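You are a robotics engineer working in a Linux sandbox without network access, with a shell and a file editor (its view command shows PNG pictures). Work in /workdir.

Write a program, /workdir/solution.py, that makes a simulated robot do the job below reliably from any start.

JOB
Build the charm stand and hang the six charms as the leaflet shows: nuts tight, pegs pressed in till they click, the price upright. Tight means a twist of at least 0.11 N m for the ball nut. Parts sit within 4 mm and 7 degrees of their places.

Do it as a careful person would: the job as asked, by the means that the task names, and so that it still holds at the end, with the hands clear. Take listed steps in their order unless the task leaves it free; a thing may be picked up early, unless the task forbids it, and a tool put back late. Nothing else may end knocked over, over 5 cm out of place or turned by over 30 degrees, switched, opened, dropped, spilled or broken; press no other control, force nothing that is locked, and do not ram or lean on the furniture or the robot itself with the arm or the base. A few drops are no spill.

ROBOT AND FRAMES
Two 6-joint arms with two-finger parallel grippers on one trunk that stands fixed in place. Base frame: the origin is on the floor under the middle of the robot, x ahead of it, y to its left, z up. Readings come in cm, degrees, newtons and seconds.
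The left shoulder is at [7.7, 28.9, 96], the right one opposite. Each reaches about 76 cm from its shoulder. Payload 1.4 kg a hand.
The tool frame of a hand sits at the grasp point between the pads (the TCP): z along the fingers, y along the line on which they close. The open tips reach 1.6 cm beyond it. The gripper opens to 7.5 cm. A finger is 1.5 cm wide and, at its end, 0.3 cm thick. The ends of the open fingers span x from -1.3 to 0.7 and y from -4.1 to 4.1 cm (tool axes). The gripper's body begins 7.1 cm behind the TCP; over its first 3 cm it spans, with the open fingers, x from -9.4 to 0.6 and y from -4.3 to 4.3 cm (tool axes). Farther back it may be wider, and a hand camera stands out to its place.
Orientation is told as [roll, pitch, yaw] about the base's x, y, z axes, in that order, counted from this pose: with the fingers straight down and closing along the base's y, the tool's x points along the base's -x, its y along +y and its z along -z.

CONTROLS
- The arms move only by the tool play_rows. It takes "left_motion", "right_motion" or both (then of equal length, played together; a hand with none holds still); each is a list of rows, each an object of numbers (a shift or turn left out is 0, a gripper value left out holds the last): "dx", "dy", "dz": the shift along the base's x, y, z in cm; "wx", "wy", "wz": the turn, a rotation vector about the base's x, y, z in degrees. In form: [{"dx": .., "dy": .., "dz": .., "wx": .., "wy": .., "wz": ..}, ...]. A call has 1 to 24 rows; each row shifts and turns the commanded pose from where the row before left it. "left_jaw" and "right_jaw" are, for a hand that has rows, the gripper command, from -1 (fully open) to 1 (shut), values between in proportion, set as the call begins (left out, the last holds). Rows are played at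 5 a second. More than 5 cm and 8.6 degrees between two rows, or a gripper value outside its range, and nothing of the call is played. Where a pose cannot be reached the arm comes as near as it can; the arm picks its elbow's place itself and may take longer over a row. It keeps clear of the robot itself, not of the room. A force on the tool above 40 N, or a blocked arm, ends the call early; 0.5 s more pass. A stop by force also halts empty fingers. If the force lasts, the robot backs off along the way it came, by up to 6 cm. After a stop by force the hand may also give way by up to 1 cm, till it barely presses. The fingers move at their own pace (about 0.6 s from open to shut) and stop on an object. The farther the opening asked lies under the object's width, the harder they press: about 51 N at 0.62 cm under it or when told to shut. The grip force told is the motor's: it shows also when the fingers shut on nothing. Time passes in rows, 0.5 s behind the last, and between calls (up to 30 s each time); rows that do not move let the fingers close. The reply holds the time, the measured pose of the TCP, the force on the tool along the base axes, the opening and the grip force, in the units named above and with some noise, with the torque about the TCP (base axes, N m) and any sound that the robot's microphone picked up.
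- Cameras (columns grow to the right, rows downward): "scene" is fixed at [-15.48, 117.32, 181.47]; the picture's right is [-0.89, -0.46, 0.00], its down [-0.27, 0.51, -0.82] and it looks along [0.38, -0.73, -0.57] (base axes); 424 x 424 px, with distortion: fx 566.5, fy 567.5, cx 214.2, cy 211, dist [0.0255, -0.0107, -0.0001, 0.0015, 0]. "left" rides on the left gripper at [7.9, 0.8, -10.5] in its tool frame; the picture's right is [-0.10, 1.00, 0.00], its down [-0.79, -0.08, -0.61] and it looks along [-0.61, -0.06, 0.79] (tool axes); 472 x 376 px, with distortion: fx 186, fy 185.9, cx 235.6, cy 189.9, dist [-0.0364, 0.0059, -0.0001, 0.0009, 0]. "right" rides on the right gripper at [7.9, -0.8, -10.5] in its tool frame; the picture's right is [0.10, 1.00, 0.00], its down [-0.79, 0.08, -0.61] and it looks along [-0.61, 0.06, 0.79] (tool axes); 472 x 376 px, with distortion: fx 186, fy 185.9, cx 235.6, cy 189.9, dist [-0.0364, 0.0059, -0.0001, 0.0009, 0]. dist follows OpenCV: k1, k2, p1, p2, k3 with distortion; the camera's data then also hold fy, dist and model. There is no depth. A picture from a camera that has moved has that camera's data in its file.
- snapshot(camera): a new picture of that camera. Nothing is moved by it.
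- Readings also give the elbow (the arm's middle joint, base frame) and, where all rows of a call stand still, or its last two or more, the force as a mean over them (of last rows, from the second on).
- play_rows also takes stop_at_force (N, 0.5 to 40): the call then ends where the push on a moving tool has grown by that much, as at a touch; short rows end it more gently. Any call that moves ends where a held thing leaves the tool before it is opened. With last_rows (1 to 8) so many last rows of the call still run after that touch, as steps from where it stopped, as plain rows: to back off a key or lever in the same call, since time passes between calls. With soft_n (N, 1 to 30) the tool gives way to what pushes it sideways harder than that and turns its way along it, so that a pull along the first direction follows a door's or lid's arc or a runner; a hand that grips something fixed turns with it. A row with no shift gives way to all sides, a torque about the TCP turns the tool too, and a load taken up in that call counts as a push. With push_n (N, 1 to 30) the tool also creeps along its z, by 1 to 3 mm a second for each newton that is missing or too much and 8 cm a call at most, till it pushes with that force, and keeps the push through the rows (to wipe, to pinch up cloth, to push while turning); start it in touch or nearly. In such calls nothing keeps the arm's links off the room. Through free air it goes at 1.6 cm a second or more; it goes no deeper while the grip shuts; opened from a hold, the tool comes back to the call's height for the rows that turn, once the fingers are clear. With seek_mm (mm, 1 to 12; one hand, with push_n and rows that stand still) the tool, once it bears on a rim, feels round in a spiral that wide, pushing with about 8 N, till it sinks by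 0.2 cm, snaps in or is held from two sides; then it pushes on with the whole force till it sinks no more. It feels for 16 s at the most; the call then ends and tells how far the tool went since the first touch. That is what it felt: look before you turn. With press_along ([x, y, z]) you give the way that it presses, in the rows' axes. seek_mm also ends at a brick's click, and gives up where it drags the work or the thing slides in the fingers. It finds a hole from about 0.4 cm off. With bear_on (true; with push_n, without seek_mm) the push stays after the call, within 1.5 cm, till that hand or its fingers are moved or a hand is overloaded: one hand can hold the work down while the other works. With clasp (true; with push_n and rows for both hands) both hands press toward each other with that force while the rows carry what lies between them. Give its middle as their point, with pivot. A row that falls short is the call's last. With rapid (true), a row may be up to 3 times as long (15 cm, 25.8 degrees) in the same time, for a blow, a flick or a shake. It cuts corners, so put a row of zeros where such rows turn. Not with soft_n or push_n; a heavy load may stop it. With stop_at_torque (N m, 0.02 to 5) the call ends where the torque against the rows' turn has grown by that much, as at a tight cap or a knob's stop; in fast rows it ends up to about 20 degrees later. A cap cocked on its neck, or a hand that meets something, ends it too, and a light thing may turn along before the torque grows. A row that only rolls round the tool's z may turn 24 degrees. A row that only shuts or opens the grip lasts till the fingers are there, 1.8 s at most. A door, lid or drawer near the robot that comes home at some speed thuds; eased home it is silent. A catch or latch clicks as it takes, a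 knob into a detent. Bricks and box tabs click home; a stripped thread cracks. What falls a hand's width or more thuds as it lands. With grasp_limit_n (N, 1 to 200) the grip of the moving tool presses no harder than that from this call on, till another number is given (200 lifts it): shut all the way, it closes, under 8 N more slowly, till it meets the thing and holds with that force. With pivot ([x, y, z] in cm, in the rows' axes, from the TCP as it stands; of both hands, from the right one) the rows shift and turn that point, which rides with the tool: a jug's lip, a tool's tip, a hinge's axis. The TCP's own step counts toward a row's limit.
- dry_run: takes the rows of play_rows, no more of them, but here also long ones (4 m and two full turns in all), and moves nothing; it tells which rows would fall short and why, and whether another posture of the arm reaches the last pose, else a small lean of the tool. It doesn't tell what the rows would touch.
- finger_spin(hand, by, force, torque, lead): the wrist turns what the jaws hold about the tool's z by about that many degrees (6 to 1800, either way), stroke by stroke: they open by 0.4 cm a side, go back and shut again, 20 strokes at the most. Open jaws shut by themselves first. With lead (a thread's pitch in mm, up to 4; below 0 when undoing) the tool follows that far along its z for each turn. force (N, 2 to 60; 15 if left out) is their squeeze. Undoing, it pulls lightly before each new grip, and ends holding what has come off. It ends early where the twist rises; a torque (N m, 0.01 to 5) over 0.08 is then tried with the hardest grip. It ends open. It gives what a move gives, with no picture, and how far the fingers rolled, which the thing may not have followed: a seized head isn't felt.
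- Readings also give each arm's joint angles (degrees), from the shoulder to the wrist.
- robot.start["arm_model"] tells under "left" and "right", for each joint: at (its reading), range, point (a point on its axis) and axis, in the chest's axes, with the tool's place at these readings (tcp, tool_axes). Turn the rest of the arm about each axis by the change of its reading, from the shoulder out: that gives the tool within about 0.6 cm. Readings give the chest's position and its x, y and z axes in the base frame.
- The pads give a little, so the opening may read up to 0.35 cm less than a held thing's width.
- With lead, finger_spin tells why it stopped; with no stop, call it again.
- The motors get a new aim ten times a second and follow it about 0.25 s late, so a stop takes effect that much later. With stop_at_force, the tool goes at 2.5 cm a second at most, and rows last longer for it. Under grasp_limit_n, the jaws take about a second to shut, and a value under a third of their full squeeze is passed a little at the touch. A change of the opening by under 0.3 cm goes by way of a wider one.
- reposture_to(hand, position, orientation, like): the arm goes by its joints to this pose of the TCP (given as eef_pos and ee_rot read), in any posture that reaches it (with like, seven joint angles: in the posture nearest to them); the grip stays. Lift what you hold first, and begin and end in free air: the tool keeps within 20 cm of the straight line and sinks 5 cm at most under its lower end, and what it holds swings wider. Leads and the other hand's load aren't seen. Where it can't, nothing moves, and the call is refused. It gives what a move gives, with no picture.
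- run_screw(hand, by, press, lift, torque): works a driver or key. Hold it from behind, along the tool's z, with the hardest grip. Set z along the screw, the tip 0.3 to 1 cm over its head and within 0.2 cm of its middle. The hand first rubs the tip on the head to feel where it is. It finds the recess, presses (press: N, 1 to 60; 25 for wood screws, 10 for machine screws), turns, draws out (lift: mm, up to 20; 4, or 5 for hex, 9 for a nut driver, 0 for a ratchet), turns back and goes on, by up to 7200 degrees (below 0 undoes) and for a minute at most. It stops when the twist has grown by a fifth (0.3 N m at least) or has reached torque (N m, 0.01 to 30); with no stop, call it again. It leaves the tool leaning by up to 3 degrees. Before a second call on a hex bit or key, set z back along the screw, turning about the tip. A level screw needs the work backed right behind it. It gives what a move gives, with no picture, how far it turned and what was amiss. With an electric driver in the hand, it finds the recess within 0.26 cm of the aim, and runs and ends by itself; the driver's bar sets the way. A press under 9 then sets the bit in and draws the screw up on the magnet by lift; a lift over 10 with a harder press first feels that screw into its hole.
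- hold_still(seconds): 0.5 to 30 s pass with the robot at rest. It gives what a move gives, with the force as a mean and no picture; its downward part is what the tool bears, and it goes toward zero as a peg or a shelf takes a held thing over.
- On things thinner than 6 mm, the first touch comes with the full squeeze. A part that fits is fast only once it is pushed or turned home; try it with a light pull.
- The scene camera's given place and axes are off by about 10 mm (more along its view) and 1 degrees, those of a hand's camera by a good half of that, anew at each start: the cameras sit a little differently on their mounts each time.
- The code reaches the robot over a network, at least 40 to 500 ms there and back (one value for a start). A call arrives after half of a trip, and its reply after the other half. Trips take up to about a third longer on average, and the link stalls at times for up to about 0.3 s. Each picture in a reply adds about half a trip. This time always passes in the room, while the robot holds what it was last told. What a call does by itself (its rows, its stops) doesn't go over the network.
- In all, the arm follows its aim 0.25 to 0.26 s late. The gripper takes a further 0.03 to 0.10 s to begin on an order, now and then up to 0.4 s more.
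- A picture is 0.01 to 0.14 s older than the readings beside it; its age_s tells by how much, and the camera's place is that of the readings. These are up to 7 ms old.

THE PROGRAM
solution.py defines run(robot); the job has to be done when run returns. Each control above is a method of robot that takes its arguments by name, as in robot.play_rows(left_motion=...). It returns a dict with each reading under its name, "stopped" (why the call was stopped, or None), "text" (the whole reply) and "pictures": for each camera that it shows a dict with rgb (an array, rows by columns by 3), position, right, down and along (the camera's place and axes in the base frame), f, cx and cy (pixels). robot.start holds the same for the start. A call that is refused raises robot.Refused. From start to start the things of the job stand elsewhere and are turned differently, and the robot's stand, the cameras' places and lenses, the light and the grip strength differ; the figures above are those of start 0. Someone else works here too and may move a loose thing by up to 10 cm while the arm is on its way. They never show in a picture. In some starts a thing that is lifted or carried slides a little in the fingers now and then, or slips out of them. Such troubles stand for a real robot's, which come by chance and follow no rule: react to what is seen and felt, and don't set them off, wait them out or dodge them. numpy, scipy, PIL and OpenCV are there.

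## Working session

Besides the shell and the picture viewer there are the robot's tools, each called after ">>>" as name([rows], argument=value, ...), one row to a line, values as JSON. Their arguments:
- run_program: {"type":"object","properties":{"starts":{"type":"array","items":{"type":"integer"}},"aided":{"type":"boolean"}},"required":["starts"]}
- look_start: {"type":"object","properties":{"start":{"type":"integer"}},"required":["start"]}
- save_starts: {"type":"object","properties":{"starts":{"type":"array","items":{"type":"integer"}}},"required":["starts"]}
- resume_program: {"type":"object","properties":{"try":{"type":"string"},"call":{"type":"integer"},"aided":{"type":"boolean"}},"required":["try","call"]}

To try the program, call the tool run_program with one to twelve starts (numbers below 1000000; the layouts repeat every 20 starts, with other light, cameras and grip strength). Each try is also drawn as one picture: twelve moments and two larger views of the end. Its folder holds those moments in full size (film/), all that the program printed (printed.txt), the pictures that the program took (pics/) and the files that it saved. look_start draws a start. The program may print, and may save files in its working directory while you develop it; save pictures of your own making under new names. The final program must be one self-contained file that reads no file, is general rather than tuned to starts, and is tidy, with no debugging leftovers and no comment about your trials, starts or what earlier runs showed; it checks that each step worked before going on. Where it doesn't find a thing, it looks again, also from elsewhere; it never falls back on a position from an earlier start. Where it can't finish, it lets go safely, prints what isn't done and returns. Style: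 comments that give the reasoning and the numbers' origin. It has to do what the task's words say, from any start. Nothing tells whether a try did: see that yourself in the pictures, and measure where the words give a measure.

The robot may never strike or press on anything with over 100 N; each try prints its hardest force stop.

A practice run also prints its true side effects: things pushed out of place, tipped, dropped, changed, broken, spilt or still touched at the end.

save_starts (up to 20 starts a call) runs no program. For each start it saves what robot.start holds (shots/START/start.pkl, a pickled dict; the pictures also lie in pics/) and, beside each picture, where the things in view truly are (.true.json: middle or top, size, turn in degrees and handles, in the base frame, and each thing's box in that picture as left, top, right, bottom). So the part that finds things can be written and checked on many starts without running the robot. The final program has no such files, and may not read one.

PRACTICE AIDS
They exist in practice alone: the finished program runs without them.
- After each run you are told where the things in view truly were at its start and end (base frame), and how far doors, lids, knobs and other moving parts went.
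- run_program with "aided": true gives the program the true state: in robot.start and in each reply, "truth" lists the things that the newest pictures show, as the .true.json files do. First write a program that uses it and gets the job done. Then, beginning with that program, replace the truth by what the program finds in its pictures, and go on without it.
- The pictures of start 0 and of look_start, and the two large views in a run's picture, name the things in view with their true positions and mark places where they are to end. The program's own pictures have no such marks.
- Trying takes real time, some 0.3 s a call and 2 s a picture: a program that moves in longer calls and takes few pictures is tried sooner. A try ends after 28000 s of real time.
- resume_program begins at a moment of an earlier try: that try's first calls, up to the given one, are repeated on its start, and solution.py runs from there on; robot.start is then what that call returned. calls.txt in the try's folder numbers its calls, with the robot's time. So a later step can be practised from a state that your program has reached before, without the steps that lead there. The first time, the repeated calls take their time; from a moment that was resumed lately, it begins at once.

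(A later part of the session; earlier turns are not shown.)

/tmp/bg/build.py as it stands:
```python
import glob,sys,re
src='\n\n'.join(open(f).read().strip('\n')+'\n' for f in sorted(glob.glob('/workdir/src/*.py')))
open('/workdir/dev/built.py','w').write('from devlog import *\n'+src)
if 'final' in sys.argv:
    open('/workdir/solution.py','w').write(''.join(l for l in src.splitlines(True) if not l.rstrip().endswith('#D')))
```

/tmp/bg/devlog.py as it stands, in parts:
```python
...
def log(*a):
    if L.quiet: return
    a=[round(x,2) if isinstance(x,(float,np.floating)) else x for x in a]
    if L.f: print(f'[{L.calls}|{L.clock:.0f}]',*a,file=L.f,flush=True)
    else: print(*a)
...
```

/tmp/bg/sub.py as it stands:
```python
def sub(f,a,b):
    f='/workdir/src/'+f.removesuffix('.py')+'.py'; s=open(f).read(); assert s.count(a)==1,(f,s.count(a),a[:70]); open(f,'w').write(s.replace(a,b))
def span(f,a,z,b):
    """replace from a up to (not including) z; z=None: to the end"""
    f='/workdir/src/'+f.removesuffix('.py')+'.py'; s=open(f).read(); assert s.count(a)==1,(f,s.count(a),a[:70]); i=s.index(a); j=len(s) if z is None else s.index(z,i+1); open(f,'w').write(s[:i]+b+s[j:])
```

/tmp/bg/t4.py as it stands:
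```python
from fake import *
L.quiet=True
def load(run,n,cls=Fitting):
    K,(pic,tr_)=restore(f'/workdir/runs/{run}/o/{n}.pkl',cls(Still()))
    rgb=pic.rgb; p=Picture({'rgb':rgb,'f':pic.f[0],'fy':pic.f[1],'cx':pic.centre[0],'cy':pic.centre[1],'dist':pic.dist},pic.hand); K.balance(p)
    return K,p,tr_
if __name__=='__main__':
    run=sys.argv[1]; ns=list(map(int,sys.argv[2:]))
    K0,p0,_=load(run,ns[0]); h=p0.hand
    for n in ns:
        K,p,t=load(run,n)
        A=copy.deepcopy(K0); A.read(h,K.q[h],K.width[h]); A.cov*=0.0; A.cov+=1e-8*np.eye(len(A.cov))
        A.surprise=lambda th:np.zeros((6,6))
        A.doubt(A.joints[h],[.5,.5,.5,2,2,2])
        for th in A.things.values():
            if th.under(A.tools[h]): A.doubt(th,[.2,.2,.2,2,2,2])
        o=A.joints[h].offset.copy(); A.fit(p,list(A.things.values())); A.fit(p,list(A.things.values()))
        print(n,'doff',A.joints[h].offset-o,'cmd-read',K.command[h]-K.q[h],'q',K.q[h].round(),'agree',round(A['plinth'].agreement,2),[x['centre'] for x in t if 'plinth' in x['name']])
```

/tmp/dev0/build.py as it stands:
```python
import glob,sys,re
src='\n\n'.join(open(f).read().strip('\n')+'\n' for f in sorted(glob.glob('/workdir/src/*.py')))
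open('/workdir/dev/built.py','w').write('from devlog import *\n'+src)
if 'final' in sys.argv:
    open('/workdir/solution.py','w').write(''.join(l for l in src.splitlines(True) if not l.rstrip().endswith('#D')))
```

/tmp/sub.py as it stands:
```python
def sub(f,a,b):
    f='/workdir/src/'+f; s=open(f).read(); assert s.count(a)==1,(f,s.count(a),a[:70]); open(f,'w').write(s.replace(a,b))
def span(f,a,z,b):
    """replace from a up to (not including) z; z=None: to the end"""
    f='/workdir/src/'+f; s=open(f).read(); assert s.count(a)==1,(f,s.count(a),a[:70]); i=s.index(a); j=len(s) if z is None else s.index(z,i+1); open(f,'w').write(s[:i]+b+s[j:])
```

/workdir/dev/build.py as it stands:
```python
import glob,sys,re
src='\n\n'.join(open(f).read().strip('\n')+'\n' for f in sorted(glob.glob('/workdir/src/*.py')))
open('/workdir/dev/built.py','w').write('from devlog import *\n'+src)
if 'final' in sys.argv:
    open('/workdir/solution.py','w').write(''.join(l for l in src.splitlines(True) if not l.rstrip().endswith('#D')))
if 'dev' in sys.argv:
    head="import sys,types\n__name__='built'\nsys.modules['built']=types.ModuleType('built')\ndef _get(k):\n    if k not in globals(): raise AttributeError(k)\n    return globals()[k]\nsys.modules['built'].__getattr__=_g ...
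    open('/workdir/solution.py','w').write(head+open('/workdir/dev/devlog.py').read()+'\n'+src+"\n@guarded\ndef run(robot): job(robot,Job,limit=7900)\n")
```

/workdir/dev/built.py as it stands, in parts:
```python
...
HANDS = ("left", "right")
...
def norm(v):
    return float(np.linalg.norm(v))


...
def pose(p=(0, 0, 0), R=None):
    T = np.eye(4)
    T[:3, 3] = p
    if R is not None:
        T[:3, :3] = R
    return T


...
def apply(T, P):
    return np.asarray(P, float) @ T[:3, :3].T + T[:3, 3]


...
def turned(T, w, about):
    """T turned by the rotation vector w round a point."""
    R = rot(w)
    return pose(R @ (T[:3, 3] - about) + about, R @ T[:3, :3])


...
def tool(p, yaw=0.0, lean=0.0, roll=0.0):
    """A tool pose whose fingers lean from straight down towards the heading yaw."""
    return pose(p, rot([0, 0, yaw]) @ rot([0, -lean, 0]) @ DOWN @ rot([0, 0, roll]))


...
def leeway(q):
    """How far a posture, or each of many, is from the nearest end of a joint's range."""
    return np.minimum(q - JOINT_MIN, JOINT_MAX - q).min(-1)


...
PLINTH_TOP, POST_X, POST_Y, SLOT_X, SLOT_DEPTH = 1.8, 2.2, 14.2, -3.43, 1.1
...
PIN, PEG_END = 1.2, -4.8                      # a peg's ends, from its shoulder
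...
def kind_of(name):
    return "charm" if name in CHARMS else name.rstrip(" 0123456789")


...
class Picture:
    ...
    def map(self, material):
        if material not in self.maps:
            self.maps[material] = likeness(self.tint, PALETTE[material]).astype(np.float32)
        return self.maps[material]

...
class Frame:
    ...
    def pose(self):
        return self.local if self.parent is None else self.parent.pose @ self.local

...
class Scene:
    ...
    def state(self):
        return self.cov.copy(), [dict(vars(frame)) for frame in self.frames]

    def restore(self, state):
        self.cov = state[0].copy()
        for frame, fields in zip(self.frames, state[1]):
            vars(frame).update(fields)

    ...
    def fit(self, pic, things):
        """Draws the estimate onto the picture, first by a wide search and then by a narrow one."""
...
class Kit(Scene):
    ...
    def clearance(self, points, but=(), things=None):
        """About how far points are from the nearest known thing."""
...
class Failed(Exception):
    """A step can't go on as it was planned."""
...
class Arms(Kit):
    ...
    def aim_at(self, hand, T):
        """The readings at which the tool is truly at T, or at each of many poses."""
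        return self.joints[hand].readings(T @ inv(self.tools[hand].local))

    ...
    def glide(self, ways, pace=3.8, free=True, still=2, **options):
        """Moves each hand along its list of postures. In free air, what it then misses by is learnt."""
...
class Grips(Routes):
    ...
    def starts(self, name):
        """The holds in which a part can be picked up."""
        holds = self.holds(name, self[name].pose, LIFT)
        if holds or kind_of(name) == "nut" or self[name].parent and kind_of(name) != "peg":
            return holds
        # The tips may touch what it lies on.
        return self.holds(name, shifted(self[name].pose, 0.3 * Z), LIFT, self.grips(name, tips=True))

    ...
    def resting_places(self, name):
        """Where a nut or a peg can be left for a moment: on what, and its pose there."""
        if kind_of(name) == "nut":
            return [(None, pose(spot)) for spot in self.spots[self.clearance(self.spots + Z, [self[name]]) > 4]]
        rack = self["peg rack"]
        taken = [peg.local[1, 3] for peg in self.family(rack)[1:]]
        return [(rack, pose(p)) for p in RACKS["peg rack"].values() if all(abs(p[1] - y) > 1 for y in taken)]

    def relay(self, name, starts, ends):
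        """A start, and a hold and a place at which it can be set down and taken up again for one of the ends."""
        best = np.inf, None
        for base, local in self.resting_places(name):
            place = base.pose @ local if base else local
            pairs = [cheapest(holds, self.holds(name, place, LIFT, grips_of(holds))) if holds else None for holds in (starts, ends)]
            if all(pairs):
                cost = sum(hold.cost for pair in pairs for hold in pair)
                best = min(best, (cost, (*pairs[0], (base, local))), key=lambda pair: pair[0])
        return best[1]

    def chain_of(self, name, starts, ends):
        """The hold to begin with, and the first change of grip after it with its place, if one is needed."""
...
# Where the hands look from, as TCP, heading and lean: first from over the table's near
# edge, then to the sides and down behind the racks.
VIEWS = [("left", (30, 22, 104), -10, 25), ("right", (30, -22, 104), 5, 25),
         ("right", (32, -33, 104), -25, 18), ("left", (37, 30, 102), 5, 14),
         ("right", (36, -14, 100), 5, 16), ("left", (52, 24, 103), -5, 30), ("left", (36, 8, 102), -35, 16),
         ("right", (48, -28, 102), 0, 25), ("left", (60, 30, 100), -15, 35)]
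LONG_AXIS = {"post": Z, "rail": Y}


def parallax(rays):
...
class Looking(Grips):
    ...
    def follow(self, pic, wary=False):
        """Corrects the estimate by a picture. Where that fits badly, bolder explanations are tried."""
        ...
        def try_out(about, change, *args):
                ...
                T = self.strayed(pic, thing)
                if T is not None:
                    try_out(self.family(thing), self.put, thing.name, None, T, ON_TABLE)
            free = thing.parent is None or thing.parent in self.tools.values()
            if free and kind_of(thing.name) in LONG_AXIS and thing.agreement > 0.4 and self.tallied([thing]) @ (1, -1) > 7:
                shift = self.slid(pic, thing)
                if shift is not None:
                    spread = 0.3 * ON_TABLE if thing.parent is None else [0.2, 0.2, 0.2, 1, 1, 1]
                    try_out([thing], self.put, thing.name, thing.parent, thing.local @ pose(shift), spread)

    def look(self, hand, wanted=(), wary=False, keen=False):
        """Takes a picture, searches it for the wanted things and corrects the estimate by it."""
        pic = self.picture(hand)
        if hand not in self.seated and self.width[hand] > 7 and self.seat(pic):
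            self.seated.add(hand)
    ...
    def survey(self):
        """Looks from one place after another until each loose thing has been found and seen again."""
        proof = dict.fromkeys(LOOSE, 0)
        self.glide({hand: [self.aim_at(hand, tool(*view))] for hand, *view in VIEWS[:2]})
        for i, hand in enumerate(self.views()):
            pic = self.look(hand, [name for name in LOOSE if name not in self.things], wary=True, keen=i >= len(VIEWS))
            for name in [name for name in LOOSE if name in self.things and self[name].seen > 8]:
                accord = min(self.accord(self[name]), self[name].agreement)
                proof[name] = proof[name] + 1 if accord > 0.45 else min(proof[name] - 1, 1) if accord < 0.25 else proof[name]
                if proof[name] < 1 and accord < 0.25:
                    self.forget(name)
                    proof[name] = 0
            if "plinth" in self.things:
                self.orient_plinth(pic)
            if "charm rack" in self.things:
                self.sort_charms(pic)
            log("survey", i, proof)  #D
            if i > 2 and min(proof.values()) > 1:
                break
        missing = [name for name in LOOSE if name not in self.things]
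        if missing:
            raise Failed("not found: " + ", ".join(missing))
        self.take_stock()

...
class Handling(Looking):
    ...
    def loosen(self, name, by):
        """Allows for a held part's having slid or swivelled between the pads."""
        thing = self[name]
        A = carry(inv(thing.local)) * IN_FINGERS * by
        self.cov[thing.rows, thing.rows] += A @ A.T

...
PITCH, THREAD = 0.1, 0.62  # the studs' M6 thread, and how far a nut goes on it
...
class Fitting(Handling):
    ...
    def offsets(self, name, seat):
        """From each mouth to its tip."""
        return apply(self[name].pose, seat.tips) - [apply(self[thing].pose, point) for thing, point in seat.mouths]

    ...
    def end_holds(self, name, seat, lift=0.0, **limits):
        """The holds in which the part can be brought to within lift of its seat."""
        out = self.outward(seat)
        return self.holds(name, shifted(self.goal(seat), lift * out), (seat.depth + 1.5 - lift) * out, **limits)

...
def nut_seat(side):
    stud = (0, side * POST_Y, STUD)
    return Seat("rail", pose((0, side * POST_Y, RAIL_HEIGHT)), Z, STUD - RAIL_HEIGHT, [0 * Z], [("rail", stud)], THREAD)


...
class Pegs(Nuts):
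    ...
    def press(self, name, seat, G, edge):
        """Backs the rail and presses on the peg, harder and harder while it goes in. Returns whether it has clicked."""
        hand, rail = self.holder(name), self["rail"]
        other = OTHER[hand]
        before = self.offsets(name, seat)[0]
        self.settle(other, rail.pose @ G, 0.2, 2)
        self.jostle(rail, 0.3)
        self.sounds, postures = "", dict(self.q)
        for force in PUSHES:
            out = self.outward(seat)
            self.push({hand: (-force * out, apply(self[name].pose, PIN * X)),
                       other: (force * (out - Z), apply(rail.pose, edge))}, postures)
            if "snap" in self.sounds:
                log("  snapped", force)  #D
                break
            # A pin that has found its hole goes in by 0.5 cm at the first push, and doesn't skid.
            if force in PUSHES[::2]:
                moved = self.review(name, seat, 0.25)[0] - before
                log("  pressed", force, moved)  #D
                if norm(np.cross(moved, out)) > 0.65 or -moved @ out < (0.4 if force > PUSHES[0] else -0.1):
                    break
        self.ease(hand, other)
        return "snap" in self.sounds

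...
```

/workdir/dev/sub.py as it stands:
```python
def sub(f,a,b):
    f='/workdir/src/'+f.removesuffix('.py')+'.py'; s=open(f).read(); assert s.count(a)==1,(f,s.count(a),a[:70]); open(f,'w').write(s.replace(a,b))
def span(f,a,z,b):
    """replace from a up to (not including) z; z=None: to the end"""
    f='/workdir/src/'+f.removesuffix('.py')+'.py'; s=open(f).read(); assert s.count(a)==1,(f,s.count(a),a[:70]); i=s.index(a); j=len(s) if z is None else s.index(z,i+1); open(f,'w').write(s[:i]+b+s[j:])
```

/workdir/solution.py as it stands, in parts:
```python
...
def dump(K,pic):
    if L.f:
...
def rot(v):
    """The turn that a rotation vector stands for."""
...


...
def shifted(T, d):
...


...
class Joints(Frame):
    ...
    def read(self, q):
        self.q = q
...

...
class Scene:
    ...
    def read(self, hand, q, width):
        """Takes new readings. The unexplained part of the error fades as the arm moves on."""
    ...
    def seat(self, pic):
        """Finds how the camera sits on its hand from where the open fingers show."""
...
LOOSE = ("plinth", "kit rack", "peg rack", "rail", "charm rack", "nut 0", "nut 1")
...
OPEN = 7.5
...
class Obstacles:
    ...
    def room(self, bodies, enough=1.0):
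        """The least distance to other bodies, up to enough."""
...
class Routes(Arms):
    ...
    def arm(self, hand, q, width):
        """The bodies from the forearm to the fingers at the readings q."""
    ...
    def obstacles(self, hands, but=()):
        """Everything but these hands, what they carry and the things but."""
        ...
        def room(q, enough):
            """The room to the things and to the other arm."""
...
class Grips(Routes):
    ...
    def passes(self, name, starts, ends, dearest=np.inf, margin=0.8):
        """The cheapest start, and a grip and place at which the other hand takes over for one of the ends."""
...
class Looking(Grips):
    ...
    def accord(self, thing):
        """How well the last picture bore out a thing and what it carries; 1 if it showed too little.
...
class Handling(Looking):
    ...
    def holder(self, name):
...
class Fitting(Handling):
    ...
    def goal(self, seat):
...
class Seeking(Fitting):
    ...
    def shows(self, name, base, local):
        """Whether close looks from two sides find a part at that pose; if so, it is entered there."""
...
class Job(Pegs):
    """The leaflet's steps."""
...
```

View /workdir/v/a.png

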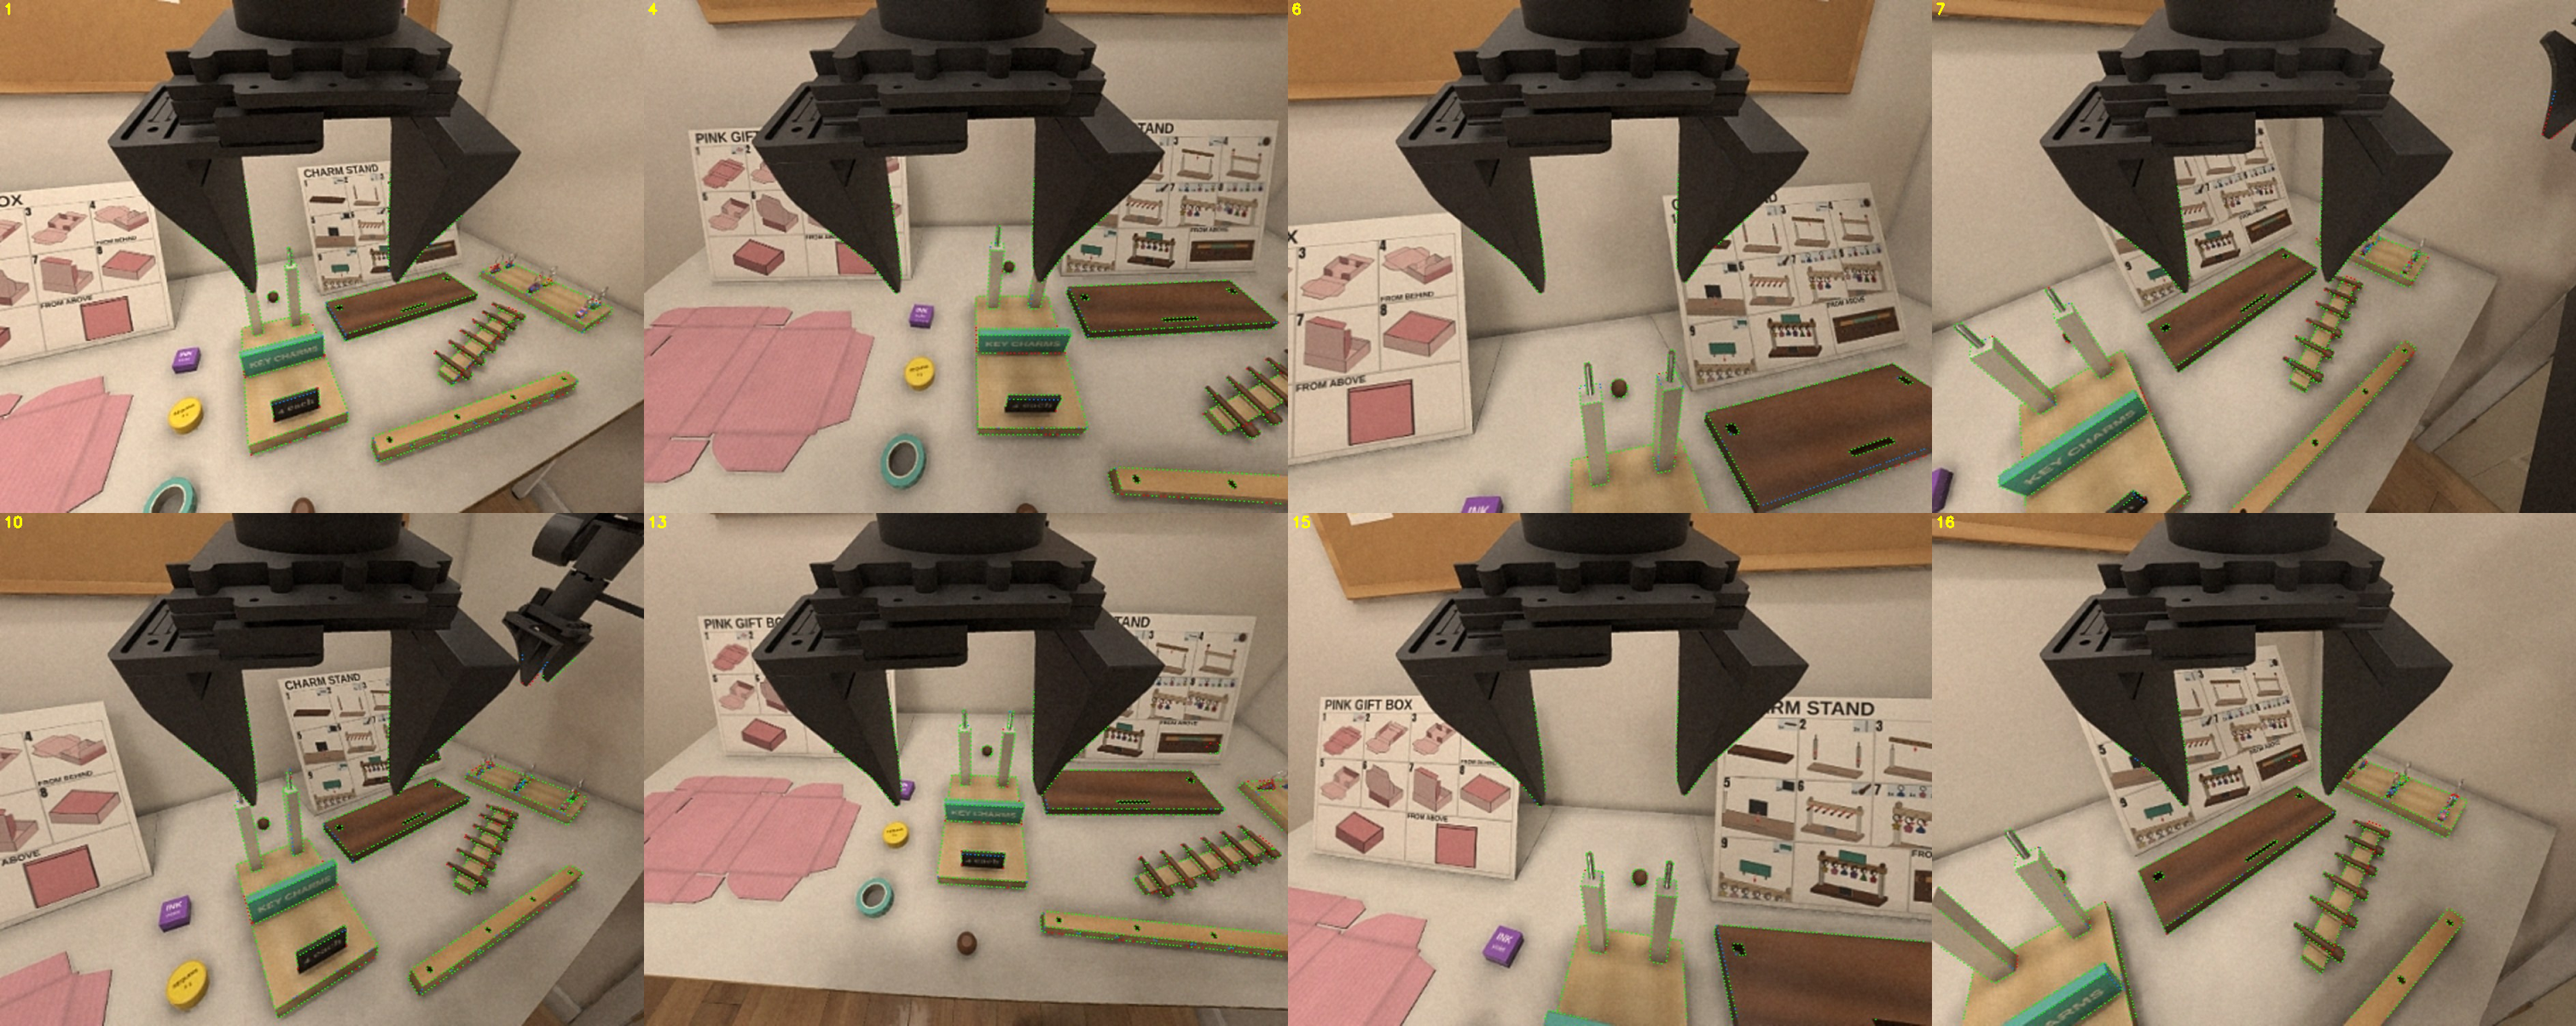

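```bash
cd /workdir; cat > /tmp/fix.py <<'E'
import sys; sys.path.insert(0,'/workdir/dev')
from sub import *
sub('65_looking','''# edge, then to the sides and down behind the racks.''','''# edge, then to the sides, down along that edge and down behind the racks.''')
sub('65_looking','''("left", (37, 30, 102), 5, 14),
''','''("left", (37, 30, 102), 5, 14),
         ("left", (29, 20, 100), 0, 8), ("right", (29, -14, 100), 0, 8),
''')
sub('65_looking','keen=i >= len(VIEWS))','keen=i > 1.5 * len(VIEWS))')
sub('65_looking','''thing.parent, thing.local @ pose(shift), spread)
''','''thing.parent, thing.local @ pose(shift), spread)
            if free and thing.parent and kind_of(thing.name) == "peg" and thing.seen > 20 and thing.agreement < 0.35:
                # It may have swivelled about its round head, by more than the peg's own width at the pin.
                for local in [turned(thing.local, angle * Y, apply(thing.local, -4.3 * X)) for angle in SWIVELS]:
                    try_out([thing], self.put, thing.name, thing.parent, local, [0.15, 0.08, 0.08, 1, 2.5, 2.5])
''')
sub('65_looking','''LONG_AXIS = {"post": Z, "rail": Y}
''','''LONG_AXIS = {"post": Z, "rail": Y}
SWIVELS = (6, -6, 12, -12, 20, -20)  # 6 degrees move a held peg's pin by 0.55 cm
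''')
sub('60_grips','''            return [(None, pose(spot)) for spot in self.spots[self.clearance(self.spots + Z, [self[name]]) > 4]]
''','''            # On the plinth it lies high and far enough for the level fingers that a distant stud needs.
            return [(None, pose(spot)) for spot in self.spots[self.clearance(self.spots + Z, [self[name]]) > 4]] + [
                (self["plinth"], pose((-2, y, PLINTH_TOP))) for y in (8, -8)]
''')
sub('60_grips','''                cost = sum(hold.cost for pair in pairs for hold in pair)
''','''                # A nut is hard to see on the plinth, which has its colour, so that is the last choice.
                cost = sum(hold.cost for pair in pairs for hold in pair) + 20 * (base is self["plinth"])
''')
sub('85_pegs','''                log("  snapped", force)  #D
                break
''','''                log("  snapped", force)  #D
                break
            if norm(self.offsets(name, seat)[0] - before) > PIN + 2.5:
                # The wound-up arm has shot past the rail, and the only way known to be free is the one it came.
                self.glide({h: [postures[h]] for h in HANDS}, 1.0, free=False, insist=True)
                self.loosen(name, 2.5)
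                raise Failed("the peg has skidded off")
''')
E
python3 /tmp/fix.py; python3 dev/build.py; cat > /tmp/p1.py <<'E'
import sys,time; sys.path.insert(0,'/workdir/dev')
from t4 import *
for spec in sys.argv[1:]:
    run,ns=spec.split(':')
    for n in map(int,ns.split(',')):
        K,p,t=load('047_start'+run,n,Job)
        pegs=[x for x in K.things.values() if kind_of(x.name)=='peg' and x.parent in K.tools.values()]
        if not pegs: continue
        g=pegs[0]; s=K.state(); l0=g.local.copy(); K.fit(p,list(K.things.values())); a=(g.seen,round(g.agreement,2)); l1=g.local.copy(); K.restore(s)
        t0=time.time(); K.follow(p); g=K[g.name]
        print(run,n,a,'->',(g.seen,round(g.agreement,2)),'pin shift',(apply(g.local,PIN*X)-apply(l1,PIN*X)).round(2),round(time.time()-t0,1))
K,p,t=load('047_start314',1,Job)
print([round(float(leeway(K.aim_at(h,tool(*v))))) for h,*v in VIEWS])
E
time NOBUILD=1 python3 /tmp/p1.py 317:220,222,224,227,229,231,233,235,238,244,246,247; grep -n "^PIN\b\|PIN =" src/*.py | head -2
for s in 313 316 318 319 320 321 322; do echo -n "$s: "; awk '/PLAN peg/{p=$3 $4} /snapped/{p=""} p!="" && /LOOK/{for(i=5;i<=NF;i++){split($i,a,"[:/]"); if(a[1]==p && a[2]<0.35 && a[3]>20) printf "%s,",$3}} END{print ""}' runs/047_start$s/log.txt; done
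```

```text
317 220 (np.int64(37), np.float64(0.24)) -> (np.int64(29), np.float64(0.45)) pin shift [-1.08 -0.09 -0.73] 0.6
317 222 (np.int64(26), np.float64(0.31)) -> (np.int64(26), np.float64(0.31)) pin shift [0. 0. 0.] 0.6
317 224 (np.int64(23), np.float64(0.26)) -> (np.int64(32), np.float64(0.59)) pin shift [-1.37  0.04 -0.91] 0.6
317 227 (np.int64(37), np.float64(0.22)) -> (np.int64(33), np.float64(0.45)) pin shift [-1.56 -0.02 -1.14] 0.6
317 229 (np.int64(34), np.float64(0.32)) -> (np.int64(33), np.float64(0.52)) pin shift [-1.43 -0.07 -0.89] 0.5
317 231 (np.int64(44), np.float64(0.14)) -> (np.int64(42), np.float64(0.36)) pin shift [-0.62 -0.06 -0.39] 0.6
317 233 (np.int64(54), np.float64(0.13)) -> (np.int64(53), np.float64(0.28)) pin shift [-1.11 -0.13 -0.77] 0.6
317 235 (np.int64(45), np.float64(0.18)) -> (np.int64(48), np.float64(0.35)) pin shift [-1.14 -0.15 -0.73] 0.6
317 238 (np.int64(35), np.float64(0.23)) -> (np.int64(35), np.float64(0.43)) pin shift [-1.13 -0.05 -0.74] 0.5
317 244 (np.int64(50), np.float64(0.14)) -> (np.int64(57), np.float64(0.39)) pin shift [-0.89  0.02 -0.71] 0.7
317 246 (np.int64(49), np.float64(0.04)) -> (np.int64(52), np.float64(0.44)) pin shift [-0.7   0.2  -0.48] 0.7
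317 247 (np.int64(30), np.float64(0.07)) -> (np.int64(47), np.float64(0.68)) pin shift [-1.04 -0.   -0.79] 0.6
[20, 20, 13, 14, 13, 12, 19, 25, 14, 23, 21]
src/30_parts.py:31:PIN, PEG_END = 1.2, -4.8                      # a peg's ends, from its shoulder
313: 178,180,182,206,208,210,
316: 191,201,203,
318: 179,
319: 
320: 
321: 223,235,
322: 163,211,213,215,216,218,220,222,227,275,
real	0m10.171s
user	0m10.024s
sys	0m0.068s
```

```bash
cd /workdir; python3 dev/build.py final; cp solution.py /tmp/final0.py; wc -l solution.py; sed -n 1,45p solution.py; echo ....; grep -n -i "trial\|start [0-9]\|earlier run\|truth\|log(\|trace(\|dump(\|show(\|#D\|debug\|practice\|measured\|was seen\|TODO\|layout" solution.py | head -n 20; echo long: $(awk 'length>130' solution.py | wc -l) $(awk 'length>120' solution.py | wc -l); python3 - <<'E'
import ast,re,collections
src=open('/workdir/solution.py').read(); t=ast.parse(src)
w=collections.Counter(re.findall(r'[A-Za-z_][A-Za-z_0-9]*',src))
names=set()
for n in ast.walk(t):
    if isinstance(n,(ast.FunctionDef,ast.ClassDef)): names.add(n.name)
    elif isinstance(n,ast.Name) and isinstance(n.ctx,ast.Store): names.add(n.id)
    elif isinstance(n,ast.Attribute) and isinstance(n.ctx,ast.Store): names.add(n.attr)
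    elif isinstance(n,ast.alias): names.add((n.asname or n.name).split('.')[0])
print('once:',[n for n in names if w[n]<2])
for f in ast.walk(t):
    if isinstance(f,ast.FunctionDef):
        st={n.id for n in ast.walk(f) if isinstance(n,ast.Name) and isinstance(n.ctx,ast.Store)}|{a.arg for a in f.args.args}
        ld={n.id for n in ast.walk(f) if isinstance(n,ast.Name) and isinstance(n.ctx,ast.Load)}
        u=st-ld-{'_','self'}
        if u: print(f.name,u)
import builtins
defined=names|set(dir(builtins))|{a.arg for f in ast.walk(t) if isinstance(f,(ast.FunctionDef,ast.Lambda)) for a in f.args.args+f.args.kwonlyargs+[x for x in (f.args.vararg,f.args.kwarg) if x]}|{h.name for h in ast.walk(t) if isinstance(h,ast.ExceptHandler)}
print('undefined:',{n.id for n in ast.walk(t) if isinstance(n,ast.Name)}-defined)
E
```

```text
3282 solution.py
import contextlib
import itertools
import math
import re
from collections import namedtuple

import cv2
import numpy as np
from scipy.optimize import linear_sum_assignment
from scipy.sparse.csgraph import dijkstra
from scipy.spatial import ConvexHull
from scipy.spatial.transform import Rotation

cv2.setNumThreads(1)

# ---------------------------------------------------------------- geometry
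# Lengths are cm and angles degrees. A pose is a 4 x 4 matrix.

X, Y, Z = np.eye(3)
DOWN = np.diag([-1.0, 1.0, -1.0])  # the tool's axes at roll = pitch = yaw = 0
HANDS = ("left", "right")
SIDE = {"left": 1, "right": -1}
OTHER = {"left": "right", "right": "left"}
TABLE = 74.0  # height of the table top, triangulated with the hand cameras


def norm(v):
    return float(np.linalg.norm(v))


def unit(v):
    v = np.asarray(v, float)
    return v / np.maximum(np.linalg.norm(v, axis=-1, keepdims=True), 1e-12)


def rot(v):
    """The turn that a rotation vector stands for."""
    return cv2.Rodrigues(np.radians(np.asarray(v, float)))[0]


def rotvec(R):
    return Rotation.from_matrix(R[:3, :3]).as_rotvec(degrees=True)


def pose(p=(0, 0, 0), R=None):
....
484:        log = np.log(cv2.GaussianBlur(self.rgb, (0, 0), 0.8) + 0.02)
1765:    return 0.0027 * np.sqrt(np.trace(np.linalg.inv(told + 1e-5 * np.eye(3)), axis1=-2, axis2=-1))
1889:        return math.sqrt(np.trace(J @ cov @ J.T) / len(points))
long: 20 68
once: ['__getitem__']
undefined: set()
```

```bash
cd /workdir; cat >> /tmp/p1.py <<'E'
K,p,t=load('047_start315',67,Job); name='nut 0'; seat=nut_seat(1)
a,b,c=K.chain_of(name,K.starts(name),K.end_holds(name,seat,lift=THREAD)); print(a.hand,a.cost,type(b).__name__,b.cost,c[0].name,c[1][:3,3])
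E
NOBUILD=1 python3 /tmp/p1.py 313:178,180,182,206,208,210 316:191,201,203 318:179 321:223,235 322:163,211,213,215,216,218,220,222,227,275 | sed 's/np.int64//g;s/np.float64//g'; grep -n '.\{131,\}' src/*.py | grep -v '#D$'; head -n 3 src/10_geometry.py; cat dev/build.py
```

```text
313 178 ((42), (0.17)) -> ((42), (0.19)) pin shift [-0.01 -0.   -0.  ] 0.6
313 180 ((40), (0.18)) -> ((40), (0.32)) pin shift [ 0.24 -0.04  0.32] 0.6
313 182 ((36), (0.25)) -> ((36), (0.25)) pin shift [ 0.   -0.    0.01] 0.6
313 206 ((43), (0.3)) -> ((38), (0.5)) pin shift [ 0.07  0.23 -0.05] 0.7
313 208 ((48), (0.27)) -> ((48), (0.23)) pin shift [-0.   -0.   -0.01] 0.5
313 210 ((42), (0.19)) -> ((41), (0.2)) pin shift [ 0. -0.  0.] 0.5
316 191 ((46), (0.33)) -> ((46), (0.35)) pin shift [ 0.02 -0.   -0.02] 0.7
316 201 ((41), (0.32)) -> ((42), (0.33)) pin shift [ 0.01  0.02 -0.01] 0.6
316 203 ((38), (0.18)) -> ((38), (0.18)) pin shift [ 0. -0.  0.] 0.7
318 179 ((41), (0.32)) -> ((41), (0.39)) pin shift [-0.01  0.    0.01] 0.3
321 223 ((37), (0.32)) -> ((39), (0.31)) pin shift [-0.    0.    0.01] 0.6
321 235 ((45), (0.09)) -> ((45), (0.18)) pin shift [0.08 0.03 0.12] 0.6
322 163 ((40), (0.2)) -> ((40), (0.18)) pin shift [ 0.  0. -0.] 0.5
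322 211 ((35), (0.11)) -> ((36), (0.31)) pin shift [-0.81  0.   -0.8 ] 0.8
322 213 ((34), (0.03)) -> ((33), (0.45)) pin shift [-0.68 -0.06 -0.62] 0.7
322 215 ((28), (0.11)) -> ((27), (0.44)) pin shift [-0.77 -0.09 -0.63] 0.6
322 216 ((54), (0.17)) -> ((53), (0.57)) pin shift [-0.88 -0.02 -0.73] 0.9
322 218 ((39), (0.08)) -> ((45), (0.42)) pin shift [-0.92 -0.1  -0.75] 0.8
322 220 ((38), (0.11)) -> ((50), (0.48)) pin shift [-0.9  -0.08 -0.76] 0.8
322 222 ((43), (0.19)) -> ((62), (0.45)) pin shift [-0.93 -0.09 -0.72] 0.8
322 227 ((45), (0.29)) -> ((44), (0.57)) pin shift [ 0.44 -0.08  0.13] 0.8
322 275 ((35), (0.11)) -> ((34), (0.09)) pin shift [ 0.03 -0.   -0.05] 0.8
[20, 20, 13, 14, 13, 12, 19, 25, 14, 23, 21]
right 1.074768739347183 Hold 1.5982231386425827 plinth [-2.  -8.   1.8]
src/55_routes.py:169:            if any(idle.room(self.arm(hand, goal + share * (self.q[hand] - goal), OPEN), 5) < 5 for share in np.arange(0, 0.9, 0.2)):
src/55_routes.py:173:        early = opening and (opening < self.width[hand] or self.obstacles([hand]).room(self.arm(hand, self.q[hand], opening), 2) > 1.5)
src/60_grips.py:192:            pairs = [cheapest(holds, self.holds(name, place, LIFT, grips_of(holds))) if holds else None for holds in (starts, ends)]
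src/60_grips.py:214:            found = self.passes(name, middle, [end for end in ends if end.hand != hand][:5]) and self.passes(name, starts[:5], middle)
src/65_looking.py:90:            if thing.name in LOOSE and thing.parent is None and thing.local[2, 2] > 0.9 and self.accord(thing) < (0.7 if wary else 0.4):
src/65_looking.py:174:        ranked = sorted(itertools.islice(free, 40), key=lambda i: blur[i] + self.doubt_after(hand, poses[i], thing, other, points))
src/70_handling.py:222:            if leeway(q) > 8 and obstacles.room(self.arm(hand, q, OPEN)[:3] + [(shape, T @ local) for shape, local in load]) > 0.3:
src/77_seeking.py:57:        """From about -1 to 1: whether what a coloured outline leaves open fits the pose T. That is a ring, a shaft, print or holes."""
src/77_seeking.py:96:        """The likeliest pose of a fallen part, and its rating. Of poses that look alike, it has more likely turned little as it fell."""
src/77_seeking.py:114:                found = max([found, *sorted(zip(self.rated(sights, thing, poses), poses), key=lambda pair: pair[0])[-20:]], key=score)
src/77_seeking.py:161:        if seat and gap(fell, self.goal(seat))[0] < 8 and self.shows(name, self[seat.base], shifted(seat.local, seat.settles * Z)):
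src/85_pegs.py:29:            presser += self.arm(hand, self.aim_at(hand, shifted(T, shift)), 3.4) + [(self[name].shape, shifted(self.goal(seat), shift))]
src/85_pegs.py:48:        """The cost, and the hand's tilt, of pressing a peg into a hole in one of these grips while the other hand backs the rail."""
src/85_pegs.py:61:        picks = [[Hold(0, self.holder(name), self.grip_on(name), None, None)] if self.holder(name) else self.starts(name) for name in spare]
src/85_pegs.py:65:        takes = np.array([[min([hold.cost for hold in holds if hold.hand == hand], default=RELAY) for hand in HANDS] for holds in picks])
src/85_pegs.py:70:        i, j = next((pair for pair in pairs if self.holder(spare[pair[1]])), max(pairs[0], pairs[-1], key=lambda pair: costs[pair].min()))
src/90_job.py:81:        """A ring turns freely on its peg. If a charm hangs askew, the fingers turn it back, from half the angle to half the other way."""
src/90_job.py:93:            here, there = (rail.pose @ pose(T[:3, 3], rot(share * turn * Z)) for T, share in ((charm.local, 0.5), (self.homes[name], -0.5)))
src/90_job.py:108:        ways = [(hand, tool(face, yaw, lean) @ pose((0.4, 0, -1.7))) for hand in HANDS for yaw in range(-30, 31, 15) for lean in (60, 70, 80)]
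src/90_job.py:263:        hand, _, G = max(ways, key=lambda way: leeway(self.aim_at(way[0], np.array([rack.pose, goal]) @ way[2])).min() - 0.3 * way[1])
import contextlib
import itertools
import math
import glob,sys,re
src='\n\n'.join(open(f).read().strip('\n')+'\n' for f in sorted(glob.glob('/workdir/src/*.py')))
open('/workdir/dev/built.py','w').write('from devlog import *\n'+src)
if 'final' in sys.argv:
    open('/workdir/solution.py','w').write(''.join(l for l in src.splitlines(True) if not l.rstrip().endswith('#D')))
if 'dev' in sys.argv:
    head="import sys,types\n__name__='built'\nsys.modules['built']=types.ModuleType('built')\ndef _get(k):\n    if k not in globals(): raise AttributeError(k)\n    return globals()[k]\nsys.modules['built'].__getattr__=_get\n"
    open('/workdir/solution.py','w').write(head+open('/workdir/dev/devlog.py').read()+'\n'+src+"\n@guarded\ndef run(robot): job(robot,Job,limit=7900)\n")
```

```bash
cd /workdir; grep -h -n '#\|"""' src/10_geometry.py src/20_shapes.py src/30_parts.py src/40_vision.py src/55_routes.py | grep -v '#D$' | sed 's/^[0-9]*: *//' | grep -o '#.*\|""".*' | cut -c1-150
```

```text
# ---------------------------------------------------------------- geometry
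# Lengths are cm and angles degrees. A pose is a 4 x 4 matrix.
# the tool's axes at roll = pitch = yaw = 0
# height of the table top, triangulated with the hand cameras
"""The turn that a rotation vector stands for."""
"""T turned by the rotation vector w round a point."""
"""The pose at the share s of the straight way from A to B."""
"""Distance and angle between two poses."""
"""A tool pose whose fingers lean from straight down towards the heading yaw."""
# ---------------------------------------------------------------- kinematics
# Link lengths and ranges are those of robot.start["arm_model"]. Its third joint
# is a dummy and is left out, so a posture has six angles.
# the elbow is straight at a reading of BEND
# the TCP lies CRANK beside the roll axis
# The ranges that are used: the shoulder leans back only so far that the elbow stays over
# the robot's own stand, and the elbow stays short of straight.
"""Joint angles for a tool pose, or for each of an array of them. Beyond reach the elbow is straight."""
"""How far a posture, or each of many, is from the nearest end of a joint's range."""
"""The tool's pose at a posture, and a point and the direction of each joint's axis."""
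"""Shift (cm) and turn (degrees) of the tool, in base axes, per degree of each joint."""
# ---------------------------------------------------------------- shapes
# kinds of edge
"""A part as its edges, for the pictures, and as convex solids, for hiding and collisions."""
# point, tangent, two face normals, length, material, hole?, crease?
# points all over the surface
"""An outline of (y, z) points, anticlockwise, drawn out along x."""
"""A rectangular opening in a top face."""
"""A round opening in a face."""
"""A convex turned piece; the profile is (height, radius) points along the axis.
"""
"""Rows of point, tangent, outward direction, length, material and kind, as seen from eye."""
"""n directions round an axis, and the tangents there."""
"""Which of the sight lines from eye to the points P pass through a convex solid."""
# ---------------------------------------------------------------- the kit
# The sizes come from fitting these shapes to close pictures of the parts. A part's x
# points to the back of the stand, its y to the left as seen from the front, its z up.
# A material's colour is (log R/G, log G/B) relative to the table's, how far that may stray
# along and across its hue, and the range of its lightness (log G) relative to the table's.
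# the leaflet's order, from the left
# from the slot to the plinth's front
# lengths of a post's three pieces
# a peg's ends, from its shoulder
# RING is the outer radius of a charm's ring
# newtons, from the arm's sag
"""The outline of overlapping (y, z, radius) circles, all round a point within them."""
"""A whole outline from its side with y > 0, given from the bottom to the apex."""
# the ribs beside each groove
# What each rack holds, and where. The charms' slots are told apart by colour.
# A finger's two edges that stand out against the room in its own camera's picture, from
# the tip back, with y counted outward from the pad.
"""The finger on the side s of the tool's y: a triangular plate that thins towards its tip."""
"""The gripper's slides and motor, and the hand camera on its stalk."""
# ---------------------------------------------------------------- pictures
# remap takes no long rows
"""From 0 to 1: how well tints (two log ratios and lightness) fit rows of the palette."""
"""A hand camera's picture with its lens."""
"""The likeness to a material at points in the camera's frame; 0 outside the picture."""
"""For each pose in the camera's frame: the material inside an outline, less that outside it."""
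"""Looks across each edge, reach pixels either way, for the step of colour that it should make.
"""
# as pale as the room, so anything may lie beyond
"""Each edge's likeliest offset within about spread pixels, its weight, and whether it can be seen."""
# ---------------------------------------------------------------- the estimate
# The readings are off by degrees, but mostly through a constant offset in each joint and in
# each arm's foot. One Kalman filter holds those, the cameras' seats and the pose of each thing, and is
# corrected by the things' edges in every picture. So a held part and its hole are always
# placed by the same measure.
# what constant offsets leave unexplained at the tool
# the ways in which a thing slides, per cm
# and how a part settles in a grip, in the tool's axes
# Pegs slide in the grooves of their rack, and the rail sways on the loose posts.
# The spreads and the foot's mean pose come from a calibration of the arms by their cameras.
"""Turns a small shift and turn of a frame into those of the frame in which T is its pose."""
"""A thing, hand or camera, with its pose in its parent's frame."""
# its six places in the filter
# For edges across x and across y: how many of their points the last picture could show,
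# and how many of those were where they should be.
"""How it moves, in its own axes, with each of the filter's n numbers."""
"""How far the arm's weight bends each joint beyond its reading, by the same calibration."""
"""The end of an arm on its foot: its joint readings plus their offsets."""
"""Like chain, but where the arm truly is at the readings q."""
"""All that is known about where things are."""
# The foot's x makes up for the offsets in a middle pose, so that only the tool's direction is far off there.
"""Enters a thing, or gives it a new parent and pose."""
"""Counts a thing as lost. Its frame keeps the pose that it last had."""
"""Counts a symmetric part as turned in itself."""
"""Keeps only that share of how a frame differs from its home pose."""
"""Takes new readings. The unexplained part of the error fades as the arm moves on."""
"""How frame moves against other, in other's axes, with each of the filter's numbers."""
"""Standard deviations, along frame's axes, of its point against other."""
"""Takes out the camera's colour cast, which the table in its first picture gives."""
"""Points about 3 pixels apart on the visible edges: rows as from Shape.edges, and whose they are."""
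# nearer than that, a millimetre is more than the search reaches
# The sheen along its top would be taken for the room behind it.
# The gripper is taken a little larger, so that its edges aren't mistaken for a part's.
"""Where the marks fall in the picture, their normals, their depth and their response.
"""
"""One step of the iterated filter; moved is how far the earlier steps went."""
"""The offsets, by a move with that covariance, which put most marks on steps; and their log odds."""
# Steps that move the marks by about the blur, and so go far along what few marks fix.
"""The covariance of what may happen to a thing unannounced: a push, or a slide in the fingers."""
"""Brings the estimate near enough for a narrow search, the best seen things first.
"""
"""Draws the estimate onto the picture, first by a wide search and then by a narrow one."""
# The errors along one thing's edges go together, so many points count for less each.
"""Pairs of points just inside and outside the coloured outlines, in frame's axes.
"""
"""A random search for the best pose near start, in ever smaller steps."""
"""Turns a camera whose direction is still vague until the known things fall into place."""
"""Finds how the camera sits on its hand from where the open fingers show."""
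"""The best pose on the table for things[0] and what it carries, and its rating."""
# ---------------------------------------------------------------- keeping clear
# TCP, heading and lean
# the nearest that the wall may be
"""Bodies, as (shape, pose) pairs, that stand still while others move among them."""
"""The least distance to other bodies, up to enough."""
"""A solid so large that only its faces matter."""
"""Moves that keep clear of the things, of the room and of the other arm."""
# the empty hands that have to stay where they are
# for a hand that is close in among things, the shift that gets it out
# The platform that the arms stand on and the mast on it, as dry_run tells them.
"""Enters the table, and the wall at its right end, in the room's frame. A fingertip may brush the table."""
"""The bodies from the forearm to the fingers at the readings q."""
"""Everything but these hands, what they carry and the things but."""
"""A free way to a posture. The arm strays from the start, so it should get clear of things quickly."""
"""The room to the things and to the other arm."""
# Where no straight way leads out of a tight place, small steps that gain the most room do.
"""The shortest way over places above and behind the two ends and scattered round them, or None."""
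"""About how far the fastest part of the hand goes."""
# The arm strays by up to a cm on the way, and the robot holds back a row that comes
# near its other arm. Next to the ends, less room than that calls for has to do.
"""Takes a hand to T through free air; an empty hand that is in the way makes room."""
# The fingers open on the way only if they have room for it from the start.
```

```bash
cd /workdir; cat > /tmp/tidy.py <<'E'
import sys; sys.path.insert(0,'/workdir/dev')
from sub import *
def brk(f,a,b,n): sub(f,a+' '+b,a+'\n'+' '*n+b)
brk('55_routes','goal), OPEN), 5) < 5','for share in np.arange(0, 0.9, 0.2)):',19)
brk('55_routes','(opening < self.width[hand]','or self.obstacles([hand]).room(self.arm(hand, self.q[hand], opening), 2) > 1.5)',29)
brk('60_grips','if holds else None','for holds in (starts, ends)]',21)
sub('60_grips','found = self.passes(name, middle, [end for end in ends if end.hand != hand][:5]) and self.passes(name, starts[:5], middle)','found = (self.passes(name, middle, [end for end in ends if end.hand != hand][:5])\n                     and self.passes(name, starts[:5], middle))')
sub('65_looking','if thing.name in LOOSE and thing.parent is None and thing.local[2, 2] > 0.9 and self.accord(thing) < (0.7 if wary else 0.4):','if (thing.name in LOOSE and thing.parent is None and thing.local[2, 2] > 0.9\n                    and self.accord(thing) < (0.7 if wary else 0.4)):')
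brk('65_looking','sorted(itertools.islice(free, 40),','key=lambda i: blur[i]',24)
sub('70_handling','obstacles.room(self.arm(hand, q, OPEN)[:3] + [(shape, T @ local) for shape, local in load]) > 0.3:','obstacles.room(\n                    self.arm(hand, q, OPEN)[:3] + [(shape, T @ local) for shape, local in load]) > 0.3:')
sub('77_seeking','whether what a coloured outline leaves open fits the pose T. That is a ring, a shaft, print or holes.','whether the ring, shaft, print or holes fit the pose T, which an outline leaves open.')
sub('77_seeking','and its rating. Of poses that look alike,','and its rating.\n\n        Of poses that look alike,')
brk('77_seeking','key=lambda pair: pair[0])[-20:]],','key=score)',28)
sub('77_seeking','and self.shows(name, self[seat.base], shifted(seat.local, seat.settles * Z)):','and self.shows(\n                name, self[seat.base], shifted(seat.local, seat.settles * Z)):')
sub('85_pegs','3.4) + [(self[name].shape, shifted(self.goal(seat), shift))]','3.4) + [\n                (self[name].shape, shifted(self.goal(seat), shift))]')
sub('85_pegs',"The cost, and the hand's tilt, of pressing a peg into a hole in one of these grips while the other hand backs the rail.","The cost and the hand's tilt for pressing a peg home in one of these grips, while the other backs the rail.")
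brk('85_pegs','else self.starts(name)','for name in spare]',17)
brk('85_pegs','for hand in HANDS]','for holds in picks])',26)
brk('85_pegs','if self.holder(spare[pair[1]])),','max(pairs[0]',20)
sub('90_job','If a charm hangs askew, the fingers turn it back, from half the angle to half the other way.','If a charm hangs askew, the fingers turn it back.\n\n        They go from half its angle to half the other way, which asks least of the wrist.')
brk('90_job','rot(share * turn * Z))','for T, share in',27)
brk('90_job','@ pose((0.4, 0, -1.7)))','for hand in HANDS for yaw',16)
sub('90_job','max(ways, key=lambda way: leeway(self.aim_at(way[0]','max(\n            ways, key=lambda way: leeway(self.aim_at(way[0]')
sub('10_geometry','import contextlib\n','''"""Builds the charm stand as its leaflet shows: posts, rail, nuts, price, pegs, charms and header.

The arms' readings are off by more than the parts' play, so the hand cameras guide every step: models
of the parts are fitted to each picture, and a part is felt into its seat. Each step is checked, and one
that fails is tried again in another way. The classes build on one another, from Scene up to Job.
"""
import contextlib
''')
E
python3 /tmp/tidy.py && python3 dev/build.py final && python3 - <<'E'
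import ast
def d(f):
    t=ast.parse(open(f).read())
    for n in ast.walk(t):
        if isinstance(n,(ast.Module,ast.FunctionDef,ast.ClassDef)) and ast.get_docstring(n) is not None: n.body=n.body[1:]
    return ast.dump(t)
print('same',d('/workdir/solution.py')==d('/tmp/final0.py'))
import importlib.util,sys
sys.dont_write_bytecode=True
s=importlib.util.spec_from_file_location('s','/workdir/solution.py'); m=importlib.util.module_from_spec(s); s.loader.exec_module(m); print(m.run)
E
awk 'length>130' solution.py | wc -l; grep -c "open(" solution.py; cp -r src /tmp/src_048; cp solution.py /tmp/sol_048.py
```

```text
same True
<function run at 0x7f7d0d179a80>
0
0
```

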